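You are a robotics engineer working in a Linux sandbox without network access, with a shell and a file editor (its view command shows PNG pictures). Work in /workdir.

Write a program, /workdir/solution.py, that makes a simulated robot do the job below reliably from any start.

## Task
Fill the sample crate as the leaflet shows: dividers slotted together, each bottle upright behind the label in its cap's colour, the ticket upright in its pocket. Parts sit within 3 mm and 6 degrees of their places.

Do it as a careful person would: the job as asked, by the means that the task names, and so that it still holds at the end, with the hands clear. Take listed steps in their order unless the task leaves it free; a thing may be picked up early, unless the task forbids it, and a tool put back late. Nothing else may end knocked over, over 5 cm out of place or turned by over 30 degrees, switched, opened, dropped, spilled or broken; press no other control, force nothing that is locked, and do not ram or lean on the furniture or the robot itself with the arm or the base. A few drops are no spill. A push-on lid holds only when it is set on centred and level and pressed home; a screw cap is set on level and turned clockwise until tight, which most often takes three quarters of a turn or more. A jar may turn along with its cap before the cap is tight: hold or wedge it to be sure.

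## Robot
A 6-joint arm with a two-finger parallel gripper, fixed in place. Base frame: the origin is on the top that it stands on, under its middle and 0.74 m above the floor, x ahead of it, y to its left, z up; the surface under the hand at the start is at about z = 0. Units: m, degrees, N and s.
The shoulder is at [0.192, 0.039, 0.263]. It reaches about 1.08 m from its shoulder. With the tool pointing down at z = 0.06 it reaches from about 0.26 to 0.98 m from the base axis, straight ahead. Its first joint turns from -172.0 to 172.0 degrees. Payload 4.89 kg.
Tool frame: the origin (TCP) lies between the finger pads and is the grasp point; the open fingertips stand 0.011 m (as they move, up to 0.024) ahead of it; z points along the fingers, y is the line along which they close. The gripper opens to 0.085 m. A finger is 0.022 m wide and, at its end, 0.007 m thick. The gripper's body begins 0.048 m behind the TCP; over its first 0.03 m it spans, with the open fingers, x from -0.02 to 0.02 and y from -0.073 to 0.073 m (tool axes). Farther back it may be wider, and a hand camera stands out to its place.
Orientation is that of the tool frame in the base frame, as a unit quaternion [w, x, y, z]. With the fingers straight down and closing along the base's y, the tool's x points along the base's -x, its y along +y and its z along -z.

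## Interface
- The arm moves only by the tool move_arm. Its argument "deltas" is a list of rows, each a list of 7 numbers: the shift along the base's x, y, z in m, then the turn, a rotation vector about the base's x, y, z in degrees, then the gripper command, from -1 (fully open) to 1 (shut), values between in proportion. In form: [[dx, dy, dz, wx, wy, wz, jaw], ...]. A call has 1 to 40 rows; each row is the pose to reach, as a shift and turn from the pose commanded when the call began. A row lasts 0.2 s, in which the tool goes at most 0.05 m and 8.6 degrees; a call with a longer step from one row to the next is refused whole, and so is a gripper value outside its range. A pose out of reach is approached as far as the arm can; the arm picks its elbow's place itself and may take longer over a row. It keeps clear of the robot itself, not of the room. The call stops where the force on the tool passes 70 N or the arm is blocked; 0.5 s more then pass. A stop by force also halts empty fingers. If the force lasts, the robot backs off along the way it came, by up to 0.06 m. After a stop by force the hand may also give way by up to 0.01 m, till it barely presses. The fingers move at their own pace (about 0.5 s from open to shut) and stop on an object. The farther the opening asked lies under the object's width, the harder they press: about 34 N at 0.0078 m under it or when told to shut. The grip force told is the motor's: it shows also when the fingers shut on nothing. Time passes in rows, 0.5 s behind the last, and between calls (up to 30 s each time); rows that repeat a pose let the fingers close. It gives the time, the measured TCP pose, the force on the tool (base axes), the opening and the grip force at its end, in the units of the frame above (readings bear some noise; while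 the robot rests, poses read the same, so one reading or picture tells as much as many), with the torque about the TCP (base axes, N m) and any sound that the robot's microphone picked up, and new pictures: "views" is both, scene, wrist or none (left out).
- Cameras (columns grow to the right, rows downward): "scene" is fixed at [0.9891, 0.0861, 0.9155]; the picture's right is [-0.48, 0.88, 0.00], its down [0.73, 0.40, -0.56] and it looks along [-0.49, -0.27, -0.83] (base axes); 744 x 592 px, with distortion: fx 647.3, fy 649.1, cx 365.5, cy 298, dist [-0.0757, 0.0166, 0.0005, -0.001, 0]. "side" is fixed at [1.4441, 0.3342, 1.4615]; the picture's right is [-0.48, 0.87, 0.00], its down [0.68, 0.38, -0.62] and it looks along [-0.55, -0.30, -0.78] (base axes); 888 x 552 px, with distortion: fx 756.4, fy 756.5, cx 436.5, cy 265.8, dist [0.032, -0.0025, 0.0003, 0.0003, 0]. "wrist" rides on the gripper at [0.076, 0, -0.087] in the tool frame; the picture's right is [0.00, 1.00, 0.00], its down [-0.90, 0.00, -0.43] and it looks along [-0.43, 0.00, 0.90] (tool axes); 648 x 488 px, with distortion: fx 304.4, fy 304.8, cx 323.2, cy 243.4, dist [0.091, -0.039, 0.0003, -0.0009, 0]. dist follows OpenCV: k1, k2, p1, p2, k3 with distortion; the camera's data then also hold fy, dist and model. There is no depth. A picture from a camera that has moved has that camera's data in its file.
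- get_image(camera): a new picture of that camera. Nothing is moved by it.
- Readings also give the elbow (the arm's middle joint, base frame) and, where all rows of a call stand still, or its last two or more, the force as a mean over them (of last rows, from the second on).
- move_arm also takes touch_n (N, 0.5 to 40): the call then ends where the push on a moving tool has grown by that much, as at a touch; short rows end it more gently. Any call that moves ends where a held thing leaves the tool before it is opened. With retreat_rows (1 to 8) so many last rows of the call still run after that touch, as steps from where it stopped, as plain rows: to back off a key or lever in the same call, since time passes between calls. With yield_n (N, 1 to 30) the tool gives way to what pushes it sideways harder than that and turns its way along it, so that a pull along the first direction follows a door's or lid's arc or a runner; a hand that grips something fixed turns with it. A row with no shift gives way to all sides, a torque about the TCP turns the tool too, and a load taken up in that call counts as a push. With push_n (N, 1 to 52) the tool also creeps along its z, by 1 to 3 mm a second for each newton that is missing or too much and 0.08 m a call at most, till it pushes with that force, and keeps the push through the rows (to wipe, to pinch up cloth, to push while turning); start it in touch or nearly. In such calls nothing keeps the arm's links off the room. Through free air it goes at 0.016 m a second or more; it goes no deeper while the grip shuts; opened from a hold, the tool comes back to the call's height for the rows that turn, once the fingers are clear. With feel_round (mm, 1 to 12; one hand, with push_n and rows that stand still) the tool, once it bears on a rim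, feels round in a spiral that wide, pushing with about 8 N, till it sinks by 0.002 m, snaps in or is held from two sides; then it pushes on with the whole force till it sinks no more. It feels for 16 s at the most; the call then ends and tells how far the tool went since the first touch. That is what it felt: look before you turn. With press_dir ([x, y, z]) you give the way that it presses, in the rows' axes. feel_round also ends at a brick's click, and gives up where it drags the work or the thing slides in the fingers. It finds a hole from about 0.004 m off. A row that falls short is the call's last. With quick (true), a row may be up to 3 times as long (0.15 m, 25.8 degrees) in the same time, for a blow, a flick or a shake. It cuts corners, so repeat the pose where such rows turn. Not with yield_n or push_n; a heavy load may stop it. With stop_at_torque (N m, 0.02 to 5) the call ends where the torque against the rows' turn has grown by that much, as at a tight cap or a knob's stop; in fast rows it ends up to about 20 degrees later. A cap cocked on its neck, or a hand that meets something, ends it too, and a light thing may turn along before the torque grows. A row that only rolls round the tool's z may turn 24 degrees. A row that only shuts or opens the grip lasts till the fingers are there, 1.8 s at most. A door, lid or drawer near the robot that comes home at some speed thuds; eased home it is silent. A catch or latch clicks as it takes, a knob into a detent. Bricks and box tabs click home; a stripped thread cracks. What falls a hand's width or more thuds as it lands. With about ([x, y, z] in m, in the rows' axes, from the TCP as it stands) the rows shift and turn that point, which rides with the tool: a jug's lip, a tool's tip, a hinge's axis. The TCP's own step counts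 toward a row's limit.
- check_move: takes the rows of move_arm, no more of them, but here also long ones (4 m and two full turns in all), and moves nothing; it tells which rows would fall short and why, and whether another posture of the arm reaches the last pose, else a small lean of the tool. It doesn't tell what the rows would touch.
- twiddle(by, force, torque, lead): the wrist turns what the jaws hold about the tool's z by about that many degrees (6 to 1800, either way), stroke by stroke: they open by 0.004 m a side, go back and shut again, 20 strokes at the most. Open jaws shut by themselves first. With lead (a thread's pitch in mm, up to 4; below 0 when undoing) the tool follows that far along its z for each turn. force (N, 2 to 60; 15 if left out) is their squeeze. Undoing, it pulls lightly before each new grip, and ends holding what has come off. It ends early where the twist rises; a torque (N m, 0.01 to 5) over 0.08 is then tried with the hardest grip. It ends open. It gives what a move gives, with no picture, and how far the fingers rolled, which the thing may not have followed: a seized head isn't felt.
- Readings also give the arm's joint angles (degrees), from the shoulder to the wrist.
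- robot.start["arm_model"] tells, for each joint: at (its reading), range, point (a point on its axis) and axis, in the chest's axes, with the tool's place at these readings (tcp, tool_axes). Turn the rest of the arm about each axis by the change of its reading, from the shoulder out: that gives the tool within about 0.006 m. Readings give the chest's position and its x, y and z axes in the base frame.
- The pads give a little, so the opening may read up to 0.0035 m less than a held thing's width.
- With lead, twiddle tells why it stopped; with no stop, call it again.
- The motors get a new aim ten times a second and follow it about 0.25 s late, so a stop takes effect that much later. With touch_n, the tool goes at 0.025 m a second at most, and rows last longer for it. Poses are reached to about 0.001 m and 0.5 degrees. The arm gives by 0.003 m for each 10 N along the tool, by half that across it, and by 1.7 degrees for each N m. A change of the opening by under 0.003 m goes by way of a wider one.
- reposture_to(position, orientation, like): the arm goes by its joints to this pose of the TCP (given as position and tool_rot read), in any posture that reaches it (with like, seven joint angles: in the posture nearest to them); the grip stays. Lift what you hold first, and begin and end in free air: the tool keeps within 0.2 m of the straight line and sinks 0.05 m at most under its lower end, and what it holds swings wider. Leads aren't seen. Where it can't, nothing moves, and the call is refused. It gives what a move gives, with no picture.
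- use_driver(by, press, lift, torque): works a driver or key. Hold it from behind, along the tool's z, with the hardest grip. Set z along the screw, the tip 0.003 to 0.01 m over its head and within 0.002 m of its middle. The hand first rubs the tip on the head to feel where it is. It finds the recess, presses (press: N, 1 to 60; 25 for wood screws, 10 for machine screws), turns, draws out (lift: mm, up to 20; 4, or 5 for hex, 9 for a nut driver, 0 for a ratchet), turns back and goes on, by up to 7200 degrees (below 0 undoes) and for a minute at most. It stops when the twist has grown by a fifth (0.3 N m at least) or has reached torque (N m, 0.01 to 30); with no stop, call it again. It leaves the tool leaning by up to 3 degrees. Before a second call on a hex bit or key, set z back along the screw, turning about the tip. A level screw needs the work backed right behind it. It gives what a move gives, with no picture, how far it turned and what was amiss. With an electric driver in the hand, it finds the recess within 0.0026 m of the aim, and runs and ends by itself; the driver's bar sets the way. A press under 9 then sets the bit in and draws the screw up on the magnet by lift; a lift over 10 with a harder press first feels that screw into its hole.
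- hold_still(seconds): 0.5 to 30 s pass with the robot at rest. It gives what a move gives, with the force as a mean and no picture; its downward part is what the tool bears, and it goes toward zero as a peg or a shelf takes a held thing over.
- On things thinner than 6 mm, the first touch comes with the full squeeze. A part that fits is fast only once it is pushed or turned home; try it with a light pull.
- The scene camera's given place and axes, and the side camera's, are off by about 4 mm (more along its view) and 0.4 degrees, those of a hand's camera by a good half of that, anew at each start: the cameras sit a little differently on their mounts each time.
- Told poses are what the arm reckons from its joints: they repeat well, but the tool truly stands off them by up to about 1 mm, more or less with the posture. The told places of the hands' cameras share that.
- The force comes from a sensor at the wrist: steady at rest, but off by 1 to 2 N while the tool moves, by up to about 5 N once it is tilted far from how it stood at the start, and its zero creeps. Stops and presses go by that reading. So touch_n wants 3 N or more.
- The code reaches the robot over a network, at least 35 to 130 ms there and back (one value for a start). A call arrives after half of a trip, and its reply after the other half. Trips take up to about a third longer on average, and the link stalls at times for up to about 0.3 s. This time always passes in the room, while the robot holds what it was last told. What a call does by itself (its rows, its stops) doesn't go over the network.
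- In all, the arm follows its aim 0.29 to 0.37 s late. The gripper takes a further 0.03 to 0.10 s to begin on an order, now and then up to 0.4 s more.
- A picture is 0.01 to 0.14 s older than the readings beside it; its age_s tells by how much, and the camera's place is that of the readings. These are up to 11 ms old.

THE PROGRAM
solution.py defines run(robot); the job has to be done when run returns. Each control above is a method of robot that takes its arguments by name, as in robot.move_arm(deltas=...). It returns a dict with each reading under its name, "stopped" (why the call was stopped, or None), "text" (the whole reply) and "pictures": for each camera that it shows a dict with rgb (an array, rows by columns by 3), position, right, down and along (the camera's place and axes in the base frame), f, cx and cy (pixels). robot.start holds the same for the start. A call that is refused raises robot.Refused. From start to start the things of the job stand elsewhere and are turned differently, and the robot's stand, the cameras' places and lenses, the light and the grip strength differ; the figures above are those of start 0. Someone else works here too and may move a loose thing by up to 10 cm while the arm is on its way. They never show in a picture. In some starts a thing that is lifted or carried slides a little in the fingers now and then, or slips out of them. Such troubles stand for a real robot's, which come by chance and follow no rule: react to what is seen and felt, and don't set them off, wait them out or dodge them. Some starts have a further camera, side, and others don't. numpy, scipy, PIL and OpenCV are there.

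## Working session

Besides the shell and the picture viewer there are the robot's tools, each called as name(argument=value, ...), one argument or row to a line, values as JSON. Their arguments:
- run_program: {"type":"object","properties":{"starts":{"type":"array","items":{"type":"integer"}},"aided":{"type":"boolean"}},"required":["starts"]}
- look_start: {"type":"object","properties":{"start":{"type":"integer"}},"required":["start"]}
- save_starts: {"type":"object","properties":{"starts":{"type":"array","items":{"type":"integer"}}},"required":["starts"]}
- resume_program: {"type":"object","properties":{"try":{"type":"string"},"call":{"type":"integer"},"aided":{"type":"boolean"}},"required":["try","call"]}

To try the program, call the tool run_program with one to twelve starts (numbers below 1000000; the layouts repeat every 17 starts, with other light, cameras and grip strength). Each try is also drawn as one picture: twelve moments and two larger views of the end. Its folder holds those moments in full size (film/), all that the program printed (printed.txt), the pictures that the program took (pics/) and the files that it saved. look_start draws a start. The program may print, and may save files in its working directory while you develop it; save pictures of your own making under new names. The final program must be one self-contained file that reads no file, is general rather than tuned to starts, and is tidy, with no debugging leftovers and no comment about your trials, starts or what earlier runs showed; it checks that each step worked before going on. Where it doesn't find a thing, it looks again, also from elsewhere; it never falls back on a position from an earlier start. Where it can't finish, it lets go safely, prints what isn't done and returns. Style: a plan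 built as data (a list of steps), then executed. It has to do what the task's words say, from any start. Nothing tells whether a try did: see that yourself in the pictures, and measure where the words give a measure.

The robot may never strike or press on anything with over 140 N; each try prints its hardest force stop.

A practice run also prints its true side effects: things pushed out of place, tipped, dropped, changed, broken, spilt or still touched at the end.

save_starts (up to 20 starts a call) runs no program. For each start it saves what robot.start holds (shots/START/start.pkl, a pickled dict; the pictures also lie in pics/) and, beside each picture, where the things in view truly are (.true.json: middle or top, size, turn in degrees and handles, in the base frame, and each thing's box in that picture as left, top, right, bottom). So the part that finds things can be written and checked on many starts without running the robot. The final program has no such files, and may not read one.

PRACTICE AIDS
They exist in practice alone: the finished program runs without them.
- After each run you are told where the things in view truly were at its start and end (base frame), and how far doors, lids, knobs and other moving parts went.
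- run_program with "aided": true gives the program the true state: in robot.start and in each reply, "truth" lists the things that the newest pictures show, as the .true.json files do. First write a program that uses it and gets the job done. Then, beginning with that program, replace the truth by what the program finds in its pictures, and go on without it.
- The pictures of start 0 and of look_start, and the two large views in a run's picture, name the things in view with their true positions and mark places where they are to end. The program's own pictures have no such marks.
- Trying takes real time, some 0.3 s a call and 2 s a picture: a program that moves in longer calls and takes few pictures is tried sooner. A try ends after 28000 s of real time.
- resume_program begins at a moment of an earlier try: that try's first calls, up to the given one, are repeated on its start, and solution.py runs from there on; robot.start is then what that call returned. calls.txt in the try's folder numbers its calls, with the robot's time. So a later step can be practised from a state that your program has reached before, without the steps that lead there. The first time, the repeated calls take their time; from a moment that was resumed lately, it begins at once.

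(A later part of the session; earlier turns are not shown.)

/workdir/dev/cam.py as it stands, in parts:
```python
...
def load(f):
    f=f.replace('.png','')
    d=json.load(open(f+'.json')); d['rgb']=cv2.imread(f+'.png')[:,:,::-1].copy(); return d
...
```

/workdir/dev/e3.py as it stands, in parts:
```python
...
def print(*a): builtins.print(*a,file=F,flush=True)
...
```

View /workdir/v/a.png

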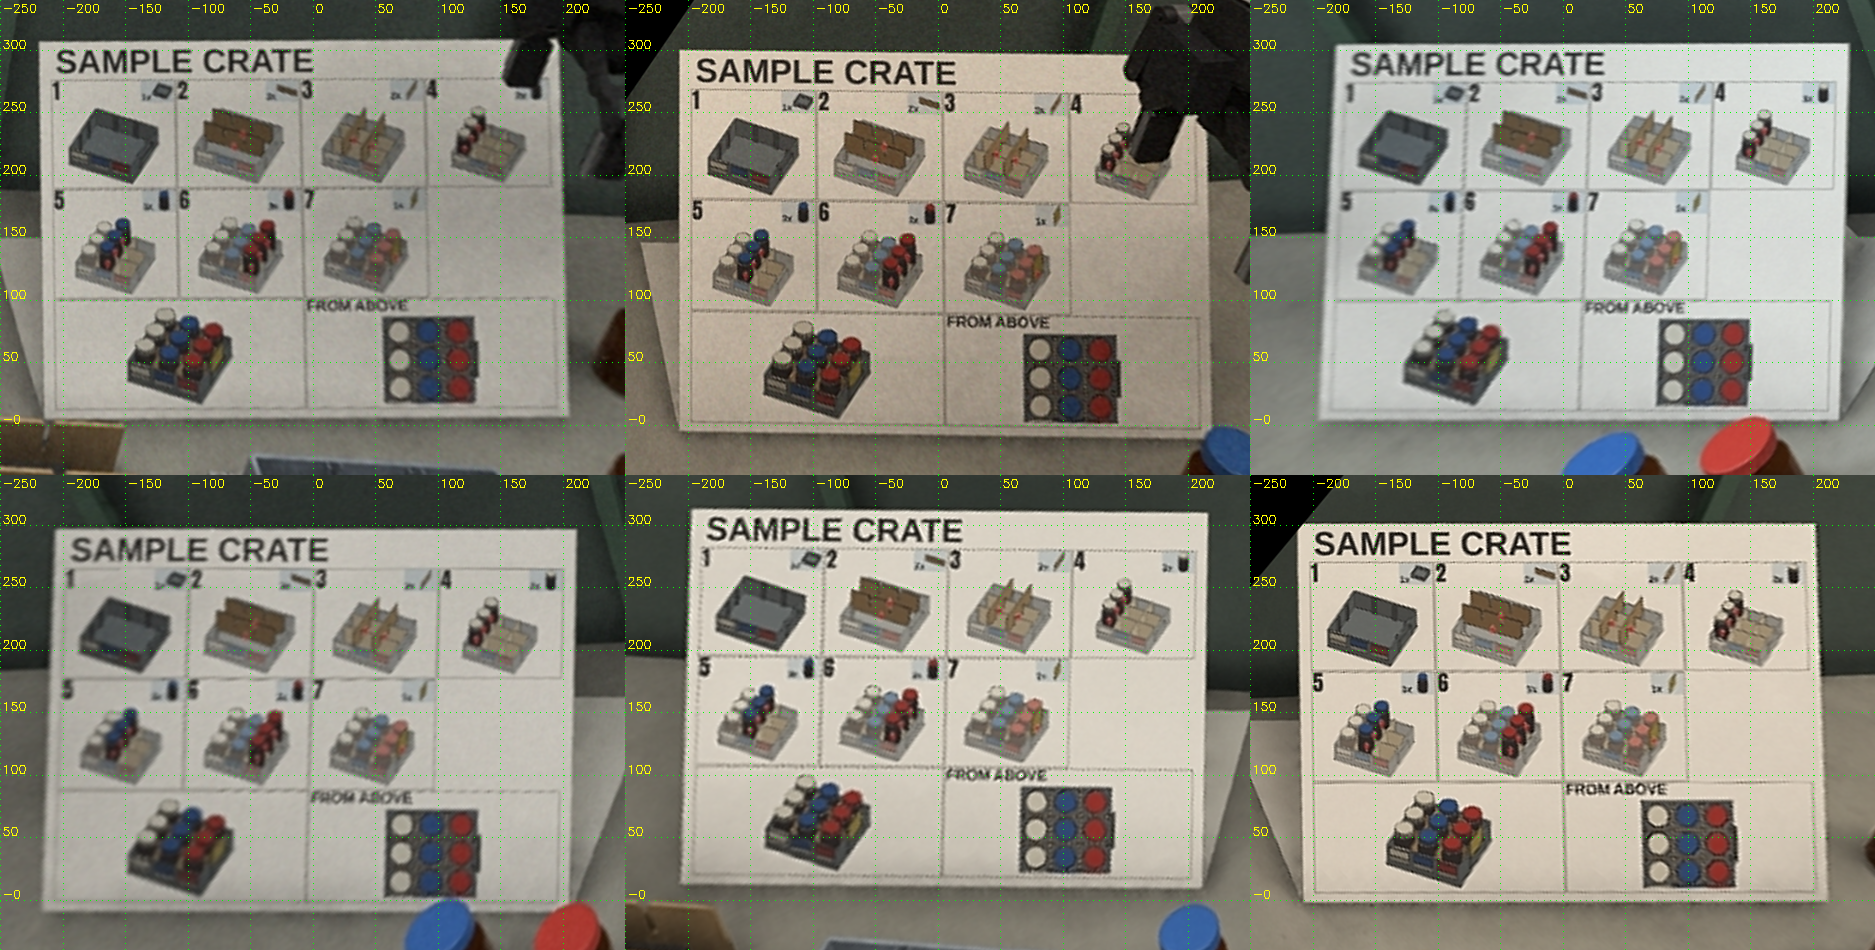

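```bash
cd /workdir; ls; ls dev runs shots; cat dev/cam.py dev/base.py dev/e3.py
```

```text
dev
pics
runs
shots
solution.py
start0
v
dev:
base.py
cam.py
dump.py
e1.py
e2.py
e3.py
m.py
mont.py
slides.py
t1.py
t2.py
t3.py
t4.py
t5.py
tr.py
x0.npy

runs:
002_start0
003_start0
004_start0
005_start1
005_start12
005_start14
005_start3
005_start5
005_start8
006_start10
006_start11
006_start13
006_start2
006_start4
006_start6
006_start7
006_start9

shots:
0
1
10
11
12
13
14
15
16
2
3
4
5
6
7
8
9
import numpy as np, cv2, json
from scipy.spatial.transform import Rotation as Rot
def load(f):
    f=f.replace('.png','')
    d=json.load(open(f+'.json')); d['rgb']=cv2.imread(f+'.png')[:,:,::-1].copy(); return d
class Cam:
    def __init__(s,d,corr=np.zeros(6)):
        s.d=d; s.rgb=d['rgb']
        R=Rot.from_matrix(np.array([d['right'],d['down'],d['along']]).T).as_matrix()
        s.p=np.array(d['position'])+R@corr[:3]; s.R=R@Rot.from_rotvec(corr[3:]).as_matrix()
    def proj(s,P):
        q=(np.asarray(P,float)-s.p)@s.R; x=q[...,0]/q[...,2]; y=q[...,1]/q[...,2]
        k1,k2,p1,p2,k3=s.d['dist']; r=np.minimum(x*x+y*y,2.2); g=1+r*(k1+r*(k2+r*k3))
        return np.stack([s.d['f']*(x*g+2*p1*x*y+p2*(r+2*x*x))+s.d['cx'], s.d['fy']*(y*g+p1*(r+2*y*y)+2*p2*x*y)+s.d['cy']],-1)
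    def plane(s,o,u,v,us,vs):
        P=np.array(o)+us[None,:,None]*np.array(u)+vs[:,None,None]*np.array(v)
        m=s.proj(P).astype(np.float32)
        return cv2.remap(s.rgb,m[...,0],m[...,1],cv2.INTER_CUBIC)
def ticks(im,us,vs,step=0.01,g=1.0):
    im=(255*(im[:,:,::-1]/255.)**g).astype(np.uint8).copy()
    for a,ax in ((us,0),(vs,1)):
        for t in np.arange(np.ceil(min(a)/step),max(a)/step):
            i=int(np.argmin(abs(a-t*step)))
            if ax==0: im[::6,i]=(0,255,0); cv2.putText(im,f'{t*step*1000:.0f}',(i+2,12),0,.4,(0,255,255))
            else: im[i,::6]=(0,255,0); cv2.putText(im,f'{t*step*1000:.0f}',(2,i-2),0,.4,(0,255,255))
    return im
import numpy as np, cv2, pickle
from scipy.spatial.transform import Rotation as Rot
DOWN=np.diag([-1.,1,-1])
def rz(d): return Rot.from_euler('z',d,degrees=True).as_matrix()
def q2m(q): return Rot.from_quat([q[1],q[2],q[3],q[0]]).as_matrix()
class Arm:
    def __init__(s,robot):
        s.r=robot; s.last=robot.start; s.p=np.array(robot.start['position']); s.R=q2m(robot.start['tool_rot']); s.jaw=-1.
    def go(s,p=None,R=None,jaw=None,step=0.045,hold=0,**kw):
        p=s.p if p is None else np.array(p,float); R=s.R if R is None else R
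        if jaw is not None: s.jaw=jaw
        d=p-s.p; w=Rot.from_matrix(R@s.R.T).as_rotvec(degrees=True)
        n=int(max(1,np.ceil(np.linalg.norm(d)/step),np.ceil(np.linalg.norm(w)/8)))
        rows=[[*(d*i/n),*(w*i/n),s.jaw] for i in list(range(1,n+1))+[n]*hold]
        s.last=s.r.move_arm(deltas=[[float(x) for x in r] for r in rows],**kw)
        s.p=p; s.R=R
        return s.last
def look_pose(cam,target,up=(0,0,1)):
    a=np.array(target,float)-cam; a/=np.linalg.norm(a)
    d=np.array(up,float); d=d-a*(a@d); d/=np.linalg.norm(d)
    r=np.cross(d,a)
    C=np.array([[0,1,0],[-.9026,0,-.4306],[-.4306,0,.9026]]).T
    R=np.array([r,d,a]).T@C.T
    R=Rot.from_matrix(R).as_matrix()
    return np.array(cam)-R@np.array([.076,0,-.087]),R
import numpy as np, cv2, pickle
from scipy.spatial.transform import Rotation as Rot
DOWN=np.diag([-1.,1,-1])
def rz(d): return Rot.from_euler('z',d,degrees=True).as_matrix()
def q2m(q): return Rot.from_quat([q[1],q[2],q[3],q[0]]).as_matrix()
LOG=[]
F=open('log.txt','w')
import builtins
def print(*a): builtins.print(*a,file=F,flush=True)
class Arm:
    def __init__(s,robot):
        s.r=robot; s.last=robot.start; s.p=np.array(robot.start['position']); s.yaw=0.; s.gap=.085
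    def pick_yaw(s,p,yaws):
        j=np.degrees(np.arctan2(p[1],p[0]-.06)-np.arcsin(.127/np.hypot(p[1],p[0]-.06)))
        c=[y+k*360 for y in yaws for k in(-2,-1,0,1)]
        return min(c,key=lambda y:abs(y-j))
    def go(s,tag,p=None,yaw=None,gap=None,step=0.04,hold=0,**kw):
        p=s.p if p is None else np.array(p,float); yaw=s.yaw if yaw is None else yaw
        if gap is not None: s.gap=gap
        d=p-s.p; w=np.array([0,0,yaw-s.yaw])
        n=int(max(1,np.ceil(np.linalg.norm(d)/step),np.ceil(np.linalg.norm(w)/8.4)))
        rows=[[*(d*i/n),*(w*i/n),1-2*s.gap/.085] for i in list(range(1,n+1))+[n]*hold]
        r=s.last=s.r.move_arm(deltas=[[float(x) for x in r] for r in rows],**kw)
        s.p=p; s.yaw=yaw
        e=Rot.from_matrix(q2m(r['tool_rot'])@(rz(yaw)@DOWN).T).as_rotvec(degrees=True)
        ex={k:v for k,v in r.items() if k not in('stopped','text','time','position','tool_rot','contact_force','mean force','torque','finger_gap','grasp_force','joint angles','elbow',"joints allow a turn about the tool's z of",'chest position','chest axes','truth','pictures')}
        near=''
        if r['pictures']:
            R=q2m(r['tool_rot']); t=min(r['truth'] or [dict(name='-',centre=[0,0,0],tilt=0)],key=lambda t:np.linalg.norm(np.array(t['centre'])-r['position']-.045*R[:,2]))
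            near=(t['name'],np.round((np.array(t['centre'])-r['position'])@R*1000,1).tolist(),t['tilt'])
        print(r['time'],tag,np.round((r['position']-p)*1000,1),np.round(e,2),r['finger_gap'],r['grasp_force'],r['contact_force'],r['torque'],(r['stopped'] or '')[:70],{k:v for k,v in ex.items() if not k.startswith('stopped')} or '',near)
        if r['stopped']: s.p=np.array(r['position'])
        LOG.append((tag,r))
        return r
def run(robot):
    try: job(robot)
    finally: pickle.dump([l for l in LOG if l[1]['pictures']],open('log.pkl','wb'))
def job(robot):
    A=Arm(robot); T=robot.start['truth']
    tk=[t for t in T if 'ticket' in t['name']][0]; cy=tk['yaw']; Rc=rz(cy)
    C=np.array(tk['centre'])*[1,1,0]+Rc@[.26,.069,0]
    Z=lambda p,z:np.array([p[0],p[1],z])
    A.go('up',Z(A.p,.35)); A.go('over',Z(C,.33))
    def key(t): return (t['name'],-(np.array(t['centre'])-C)@Rc[:,1])
    D=sorted([t for t in T if 'divider' in t['name']],key=key)
    for t,(x,y,a) in zip(D,[(0,.0265,0),(0,-.0265,0),(-.0285,0,90),(.0285,0,90)]):
        p=t['centre']; n=t['name']
        A.go(n+' hover',Z(p,.13),A.pick_yaw(p,[cy,cy+180]),gap=.02,views='wrist')
        A.go('down',Z(p,.073),step=.02); A.go('grip',gap=0)
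        A.go('lift',Z(p,.15),step=.02,views='wrist')
        q=C+Rc@[x,y,0]
        A.go('carry',Z(q,.145),A.pick_yaw(q,[cy+a,cy+a+180]))
        A.go('near',Z(q,.135 if a else .129),views='wrist')
        if A.last['finger_gap']<.001: A.go('LOST',Z(q,.25),gap=.085,views='both'); print(A.last['truth']); continue
        A.go('insert',Z(q,.069),step=.004,touch_n=8)
        A.go('open',gap=.02); A.go('out',Z(q,.13),views='wrist')
    for col,x in [('white',-.057),('blue',0),('red',.057)]:
        for t,y in zip([t for t in T if col in t['name']],[.053,0,-.053]):
            p=t['centre']; q=C+Rc@[x,y,0]; yaw=A.pick_yaw(q,[cy+45+90*k for k in range(4)])
            r=A.go(col+' hover',Z(p,.15),yaw,gap=.062,views='wrist')
            p2=min([np.array(u['centre']) for u in r['truth'] if u['name']==t['name']],key=lambda c:np.linalg.norm(c-p))
            if np.linalg.norm(p2-p)>.003: print('MOVED',p,p2); p=p2; A.go('hover2',Z(p,.15))
            A.go('down',Z(p,.092),step=.02); A.go('grip',gap=0)
            A.go('lift',Z(p,.2),step=.03,views='wrist')
            A.go('carry',Z(q,.2),views='wrist')
            if A.last['finger_gap']<.02: A.go('LOST',Z(q,.25),gap=.085,views='both'); print(A.last['truth']); continue
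            A.go('near',Z(q,.165),step=.02)
            A.go('insert',Z(q,.093),step=.005,touch_n=8)
            A.go('open',gap=.052); A.go('out',Z(q,.15))
    p=tk['centre']+Rc@[-.025,.001,0]
    yaw=A.pick_yaw(p,[cy,cy+180])
    A.go('ticket hover',Z(p,.14),yaw,gap=.02,views='wrist')
    A.go('down',Z(p,.085),step=.02); A.go('grip',gap=0)
    A.go('lift',Z(p,.19),step=.02,views='wrist')
    q=C+Rc@[.0902,-.025,0]
    A.go('carry',Z(q,.19),yaw+90); A.go('near',Z(q,.14),views='wrist')
    A.go('insert',Z(q,.08),step=.004,touch_n=5,views='both')
    A.go('open',gap=.008); A.go('out',Z(q,.15),views='both')
```

```bash
cd /workdir; cat dev/t3.py dev/t4.py dev/m.py dev/dump.py
```

```text
from cam import *
from base import q2m,rz
import pickle
from scipy.optimize import least_squares
from scipy.ndimage import gaussian_filter1d
L=pickle.load(open('runs/003_start0/log.pkl','rb'))
V=[L[i][1]['pictures']['wrist'] for i in [0,1,2,3,4,5,6,7,9]]
def model(x):
    a,b=x[9],x[10]; P=[];N=[]
    t=np.linspace(-.9,.9,46); t=t[abs(abs(t)-.34)>.1]
    for s in (1,-1):
        P+=[[s*a,u*b,.056] for u in t]+[[u*a,s*b,.056] for u in t]; N+=[[s,0,0]]*len(t)+[[0,s,0]]*len(t)
    R=rz(np.degrees(x[8])); P=np.array(P); P[P[:,1]<-.075,1]+=x[11]
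    return P@R.T+[x[6],x[7],0],np.array(N)@R.T
x=np.r_[np.zeros(6),.55,-.274,np.pi,.084,.078,0]
for it,w in enumerate([5,4,3,3]):
    P,N=model(x); obs=[]
    for d in V:
        c=Cam(d,x[:6]); u=c.proj(P); T=np.cross(N,[0,0,1]); t=c.proj(P+1e-4*T)-u; t/=np.linalg.norm(t,axis=1)[:,None]
        n=np.c_[-t[:,1],t[:,0]]; n*=np.sign(((c.proj(P+1e-4*N)-u)*n).sum(1))[:,None]
        s=np.arange(-w-2,w+2.01,.25); g=u[:,None,None]+s[None,:,None,None]*n[:,None,None]+np.arange(-2,3)[None,None,:,None]*t[:,None,None]
        g=g.astype(np.float32).reshape(len(u),-1,2)
        pr=cv2.remap(d['rgb'].astype(np.float32).mean(2),g[...,0],g[...,1],cv2.INTER_CUBIC).reshape(len(u),len(s),5).mean(2)
        gr=gaussian_filter1d(pr,2.5,axis=1,order=1)*4; k=gr[:,8:-8].argmax(1)+8; i=np.arange(len(u))
        off=s[k]+.25*.5*(gr[i,k-1]-gr[i,k+1])/(gr[i,k-1]-2*gr[i,k]+gr[i,k+1]-1e-9)
        ok=(gr[i,k]>3)&(pr[i,k+6]>50)&(abs(off)<w)
        obs.append((u+off[:,None]*n,n,ok))
    def res(x):
        P,_=model(x); return np.concatenate([((Cam(d,x[:6]).proj(P)-o)*n).sum(1)[ok] for d,(o,n,ok) in zip(V,obs)])
    r=least_squares(res,x,loss='cauchy',f_scale=.3,x_scale=1e-3); x=r.x
    print(np.round(x*1000,2),len(r.fun),np.median(abs(r.fun)))
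print(np.round(1000*.2*np.sqrt(np.diag(np.linalg.inv(r.jac.T@r.jac))),3))
P,_=model(x)
for d,(o,n,ok) in zip(V,obs):
    e=((Cam(d,x[:6]).proj(P)-o)*n).sum(1); e[~ok]=np.nan; print(np.round(np.nanmedian(e.reshape(4,-1),axis=1),2))
np.save('dev/x0.npy',x)
R=rz(np.degrees(x[8])); ims=[]
vs=np.arange(.075,.1,.0001); us=np.arange(-.045,.045,.0001)
for i in [9,8,3,6]:
    c=Cam(L[i][1]['pictures']['wrist'],x[:6])
    ims.append(np.hstack([ticks(c.plane([x[6],x[7],z],R[:,1],R[:,0],us,vs),us,vs,g=.6,step=.005) for z in (.056,.04)]))
cv2.imwrite('v/a.png',np.vstack(ims))
from cam import *
from base import q2m,rz
import pickle,glob,collections
def chroma(rgb):
    f=cv2.GaussianBlur(rgb.astype(np.float32),(0,0),.7)+6; l=np.log(f); return l[...,0]-l[...,1],l[...,2]-l[...,1],l[...,1]
def bench(rgb):
    h,w=rgb.shape[:2]; s=cv2.resize(rgb,(w//6,h//6),interpolation=cv2.INTER_AREA).astype(np.float32)+6; l=np.log(s)
    f=np.stack([l[...,0]-l[...,1],l[...,2]-l[...,1],l[...,1]],-1).reshape(-1,3); f=f[f[:,2]>np.log(60)]
    m=np.median(f,0)
    for i in range(5): m=np.median(f[np.hypot(*(f-m)[:,:2].T)<.06],0)
    return m
S=collections.defaultdict(list)
for d in sorted(glob.glob('runs/00[456]_*')):
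    B=[]
    for t,r in pickle.load(open(d+'/log.pkl','rb')):
        p=r['pictures']['wrist']; c=Cam(p); F=np.stack(chroma(p['rgb']),-1); b=bench(p['rgb']); B.append(b); F-=b
        def add(k,P):
            u=np.round(c.proj(P)).astype(int)
            if 0<=u[0]<648 and 0<=u[1]<(280 if k[:4]!='held' else 400): S[k].append(F[u[1],u[0]])
        for u in r['truth']:
            C=np.array(u['centre']); held=np.hypot(*(C-r['position'])[:2])<.03 and t in('lift','carry','near')
            if 'hover' not in t and not held: continue
            h='held ' if held else ''
            if 'bottle' in u['name']:
                add(h+u['name'],C+[0,0,.044])
                if np.hypot(*(C-r['position'])[:2])<.01: add(h+'body',C+.023*q2m(r['tool_rot'])[:,0]-[0,0,.01])
            if 'divider' in u['name']:
                for s in(-.06,.06): add(h+'div' if not held else 'h div',C+rz(u['yaw'])@[s,0,.031])
            if 'ticket' in u['name']: add('ticket',C+[0,0,.032])
            if 'crate' in u['name'] and r['time']<10: add('crate',C)
    R=q2m(r['tool_rot']); print(d[5:],np.round(np.median(B,0),2),np.round(np.std(B,0),3),np.round((c.p-r['position'])@R,3),np.round(c.R[:,2]@R,2))
for k,v in sorted(S.items()): print(k,len(v),*[np.round(np.percentile(np.array(v)[:,i],[3,15,50,85,97]),2) for i in range(3)])
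#!/usr/bin/env python3
import sys,cv2,numpy as np,os
# m.py out cols scale files[@x0,y0,x1,y1]...
out,cols,sc=sys.argv[1],int(sys.argv[2]),float(sys.argv[3])
ims=[]
for f in sys.argv[4:]:
    f,_,c=f.partition('@'); im=cv2.imread(f)
    if c: x0,y0,x1,y1=map(int,c.split(',')); im=im[y0:y1,x0:x1]
    if os.environ.get('G'): im=(255*(im/255.)**float(os.environ['G'])).astype(np.uint8)
    im=cv2.resize(im,None,fx=sc,fy=sc,interpolation=cv2.INTER_CUBIC if sc>=1 else cv2.INTER_AREA)
    p=f.split('/'); cv2.putText(im,(p[1] if len(p)>3 else '')+' '+p[-1][:-4],(4,14),0,.45,(0,255,255),1); ims.append(im)
h=max(i.shape[0] for i in ims); w=max(i.shape[1] for i in ims)
ims=[np.pad(i,((0,h-i.shape[0]),(0,w-i.shape[1]),(0,0))) for i in ims]
while len(ims)%cols: ims.append(ims[0]*0)
cv2.imwrite(out,np.vstack([np.hstack(ims[i:i+cols]) for i in range(0,len(ims),cols)]))
import pickle,sys,cv2,os
d=sys.argv[1]; os.makedirs(d+'/t',exist_ok=True)
for i,(tag,r) in enumerate(pickle.load(open(d+'/log.pkl','rb'))):
    for c,p in r['pictures'].items():
        cv2.imwrite(f"{d}/t/{i:02d}_{tag.replace(' ','_')}_{c}.png",p['rgb'][:,:,::-1])
    print(i,tag,r['position'],r['finger_gap'],[(t['name'][:5],t['centre'],t['yaw'],t['tilt']) for t in r.get('truth',[]) if tag.split()[0] in t['name'] and abs(t['centre'][0]-r['position'][0])<.05 and abs(t['centre'][1]-r['position'][1])<.03])
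```

View /workdir/start0/pics/000_scene.png

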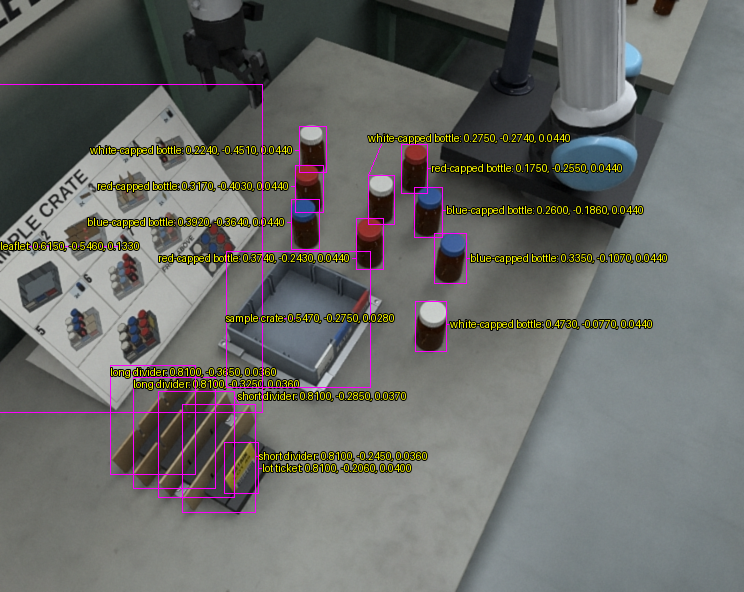

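```bash
cd /workdir; ls shots/0/pics; python dev/m.py v/a.png 4 0.55 $(for i in 1 2 3 4 5 6 7 8 9 10 11 12 13 14 15 16; do echo shots/$i/pics/000_scene.png; done); python dev/dump.py runs/006_start10 > /dev/null; ls runs/006_start10/t | head -70 | tr '\n' ' '; python - <<'E'
import pickle
s=pickle.load(open('shots/3/start.pkl','rb'))
print(s.keys()); print({k:v for k,v in s['pictures']['wrist'].items() if k!='rgb'}); print(s['arm_model'])
E
```

```text
000_scene.json
000_scene.png
000_scene.true.json
000_side.json
000_side.png
000_side.true.json
000_wrist.json
000_wrist.png
000_wrist.true.json
00_lift_wrist.png 01_near_wrist.png 02_lift_wrist.png 03_near_wrist.png 04_lift_wrist.png 05_near_wrist.png 06_lift_wrist.png 07_near_wrist.png 08_white_hover_wrist.png 09_lift_wrist.png 10_carry_wrist.png 11_white_hover_wrist.png 12_lift_wrist.png 13_carry_wrist.png 14_white_hover_wrist.png 15_lift_wrist.png 16_carry_wrist.png 17_blue_hover_wrist.png 18_lift_wrist.png 19_carry_wrist.png 20_red_hover_wrist.png 21_lift_wrist.png 22_carry_wrist.png 23_red_hover_wrist.png 24_lift_wrist.png 25_carry_wrist.png 26_lift_wrist.png 27_near_wrist.png 28_out_scene.png 28_out_wrist.png dict_keys(['stopped', 'text', 'time', 'position', 'tool_rot', 'contact_force', 'torque', 'finger_gap', 'grasp_force', 'joint angles', 'elbow', 'chest position', 'chest axes', 'pictures', 'arm_model'])
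{'position': array([0.1832, 0.5278, 0.3761]), 'right': array([0.0018, 1.    , 0.0017]), 'down': array([ 0.9026, -0.0023,  0.4305]), 'along': array([ 4.305e-01,  8.000e-04, -9.026e-01]), 'f': 304.4, 'cx': 323.2, 'cy': 243.4, 'fy': 304.8, 'dist': array([ 0.091 , -0.039 ,  0.0003, -0.0009,  0.    ]), 'model': 'radial', 'age_s': 0.11}
{'at': [55.63, 11.44, 0.0, 100.69, 112.19, 90.0, 55.75], 'range': [[-170.0, 170.0], [-95.0, 112.0], [0.0, 0.0], [2.0, 164.0], [-66.0, 273.0], [-170.0, 170.0], [-175.0, 175.0]], 'point': [[0.06, 0.0, 0.0], [-0.0539, 0.0779, 0.0], [-0.0539, 0.0779, 0.0], [0.1018, 0.0735, 0.4166], [0.3068, 0.3733, 0.2689], [0.2019, 0.445, 0.2689], [0.2584, 0.5276, 0.169]], 'axis': [[0.0, 0.0, 1.0], [-0.8255, 0.5645, 0.0], [0.0, 0.0, 0.0], [-0.8255, 0.5645, 0.0], [0.8255, -0.5645, 0.0], [-0.5645, -0.8255, -0.0008], [0.0005, 0.0007, -1.0]], 'slides': [False, False, False, False, False, False, False], 'tcp': [0.2585, 0.5277, 0.0269], 'tool_axes': [[-1.0, 0.002, -0.0005], [0.002, 1.0, 0.0007], [0.0005, 0.0007, -1.0]]}
```

View /workdir/v/a.png

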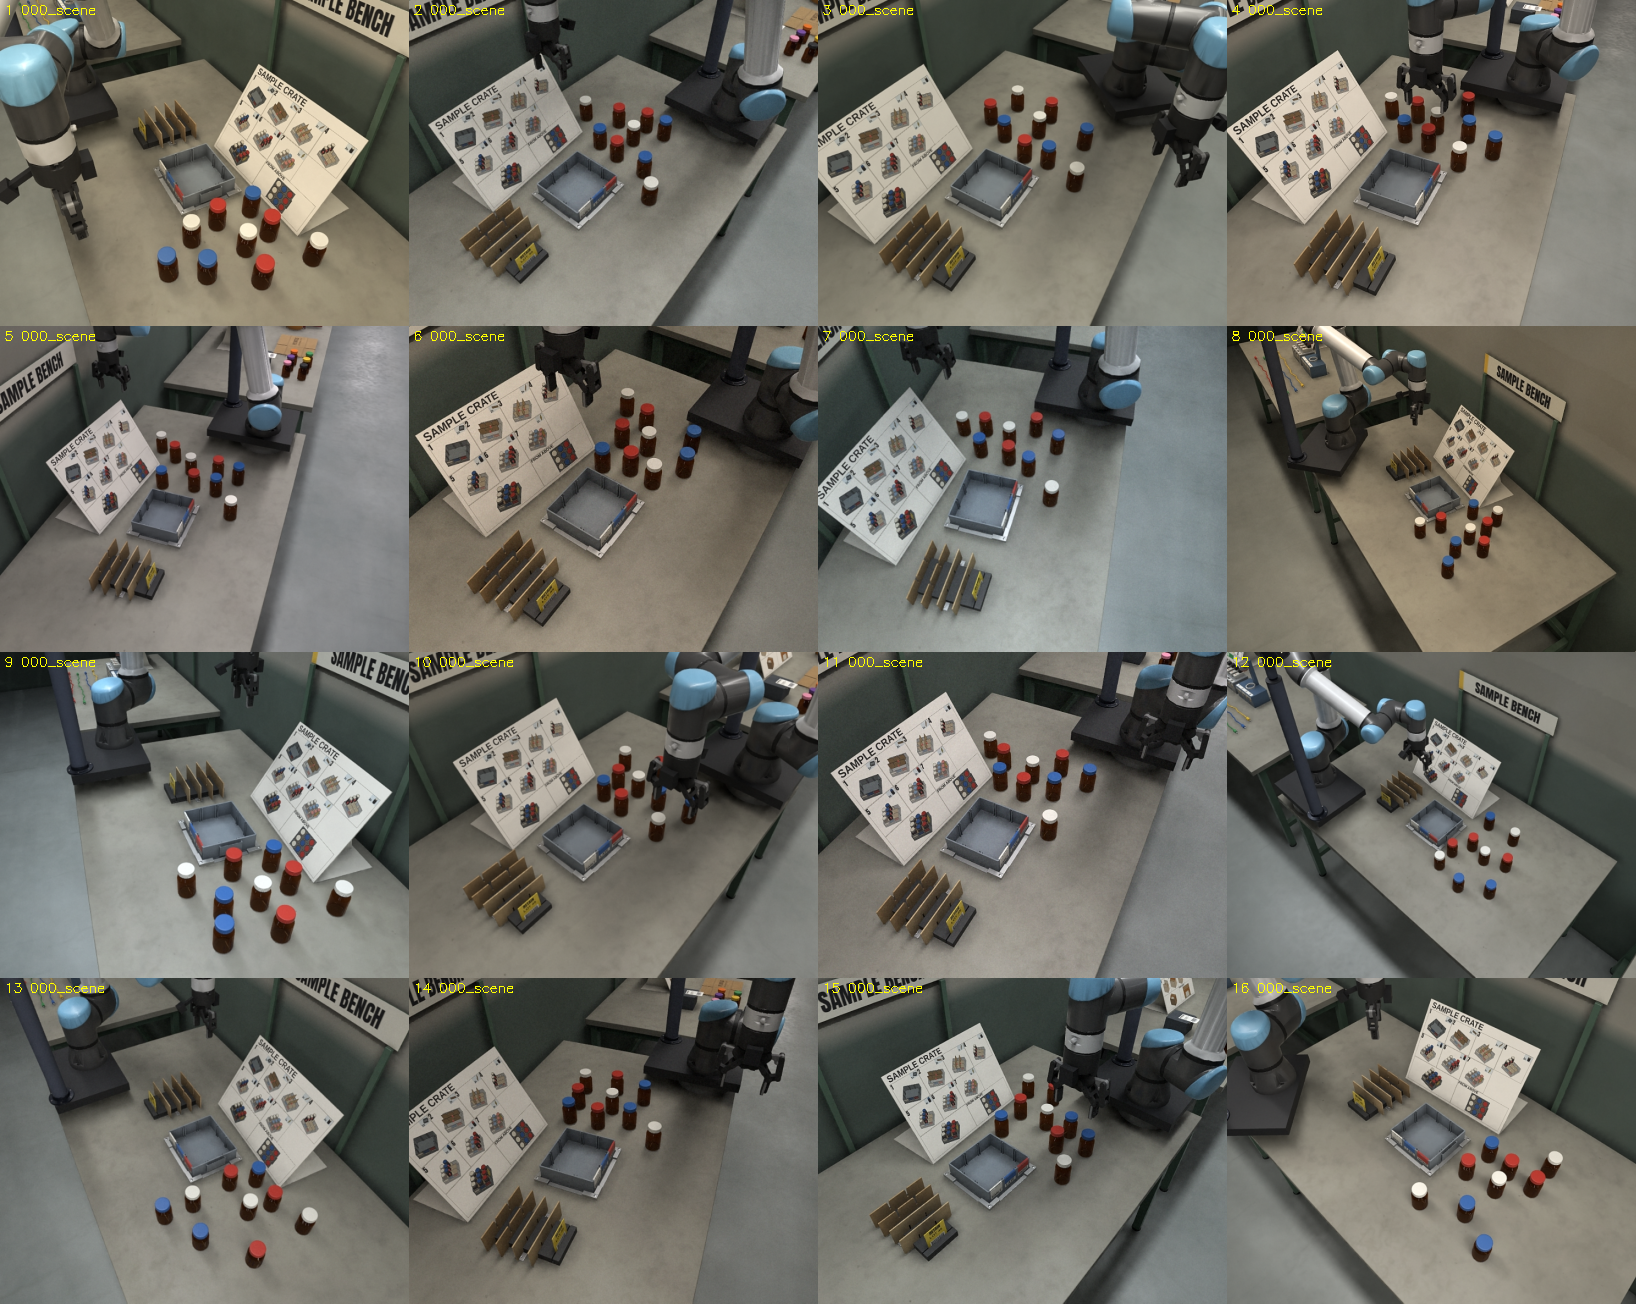

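```bash
cd /workdir; python dev/dump.py runs/005_start12 > /dev/null; ls runs/005_start12/t | head -20 | tr '\n' ' '; d=runs/005_start12/t; e=runs/006_start10/t; python dev/m.py v/a.png 3 0.9 $d/00_* $d/01_* $d/02_* $e/07_* $e/08_* $e/09_* $e/25_* $e/27_* $e/28_out_w*
```

```text
00_long_divider_hover_wrist.png 01_lift_wrist.png 02_near_wrist.png 03_out_wrist.png 04_long_divider_hover_wrist.png 05_lift_wrist.png 06_near_wrist.png 07_out_wrist.png 08_short_divider_hover_wrist.png 09_lift_wrist.png 10_near_wrist.png 11_out_wrist.png 12_short_divider_hover_wrist.png 13_lift_wrist.png 14_near_wrist.png 15_out_wrist.png 16_white_hover_wrist.png 17_lift_wrist.png 18_carry_wrist.png 19_white_hover_wrist.png 
```

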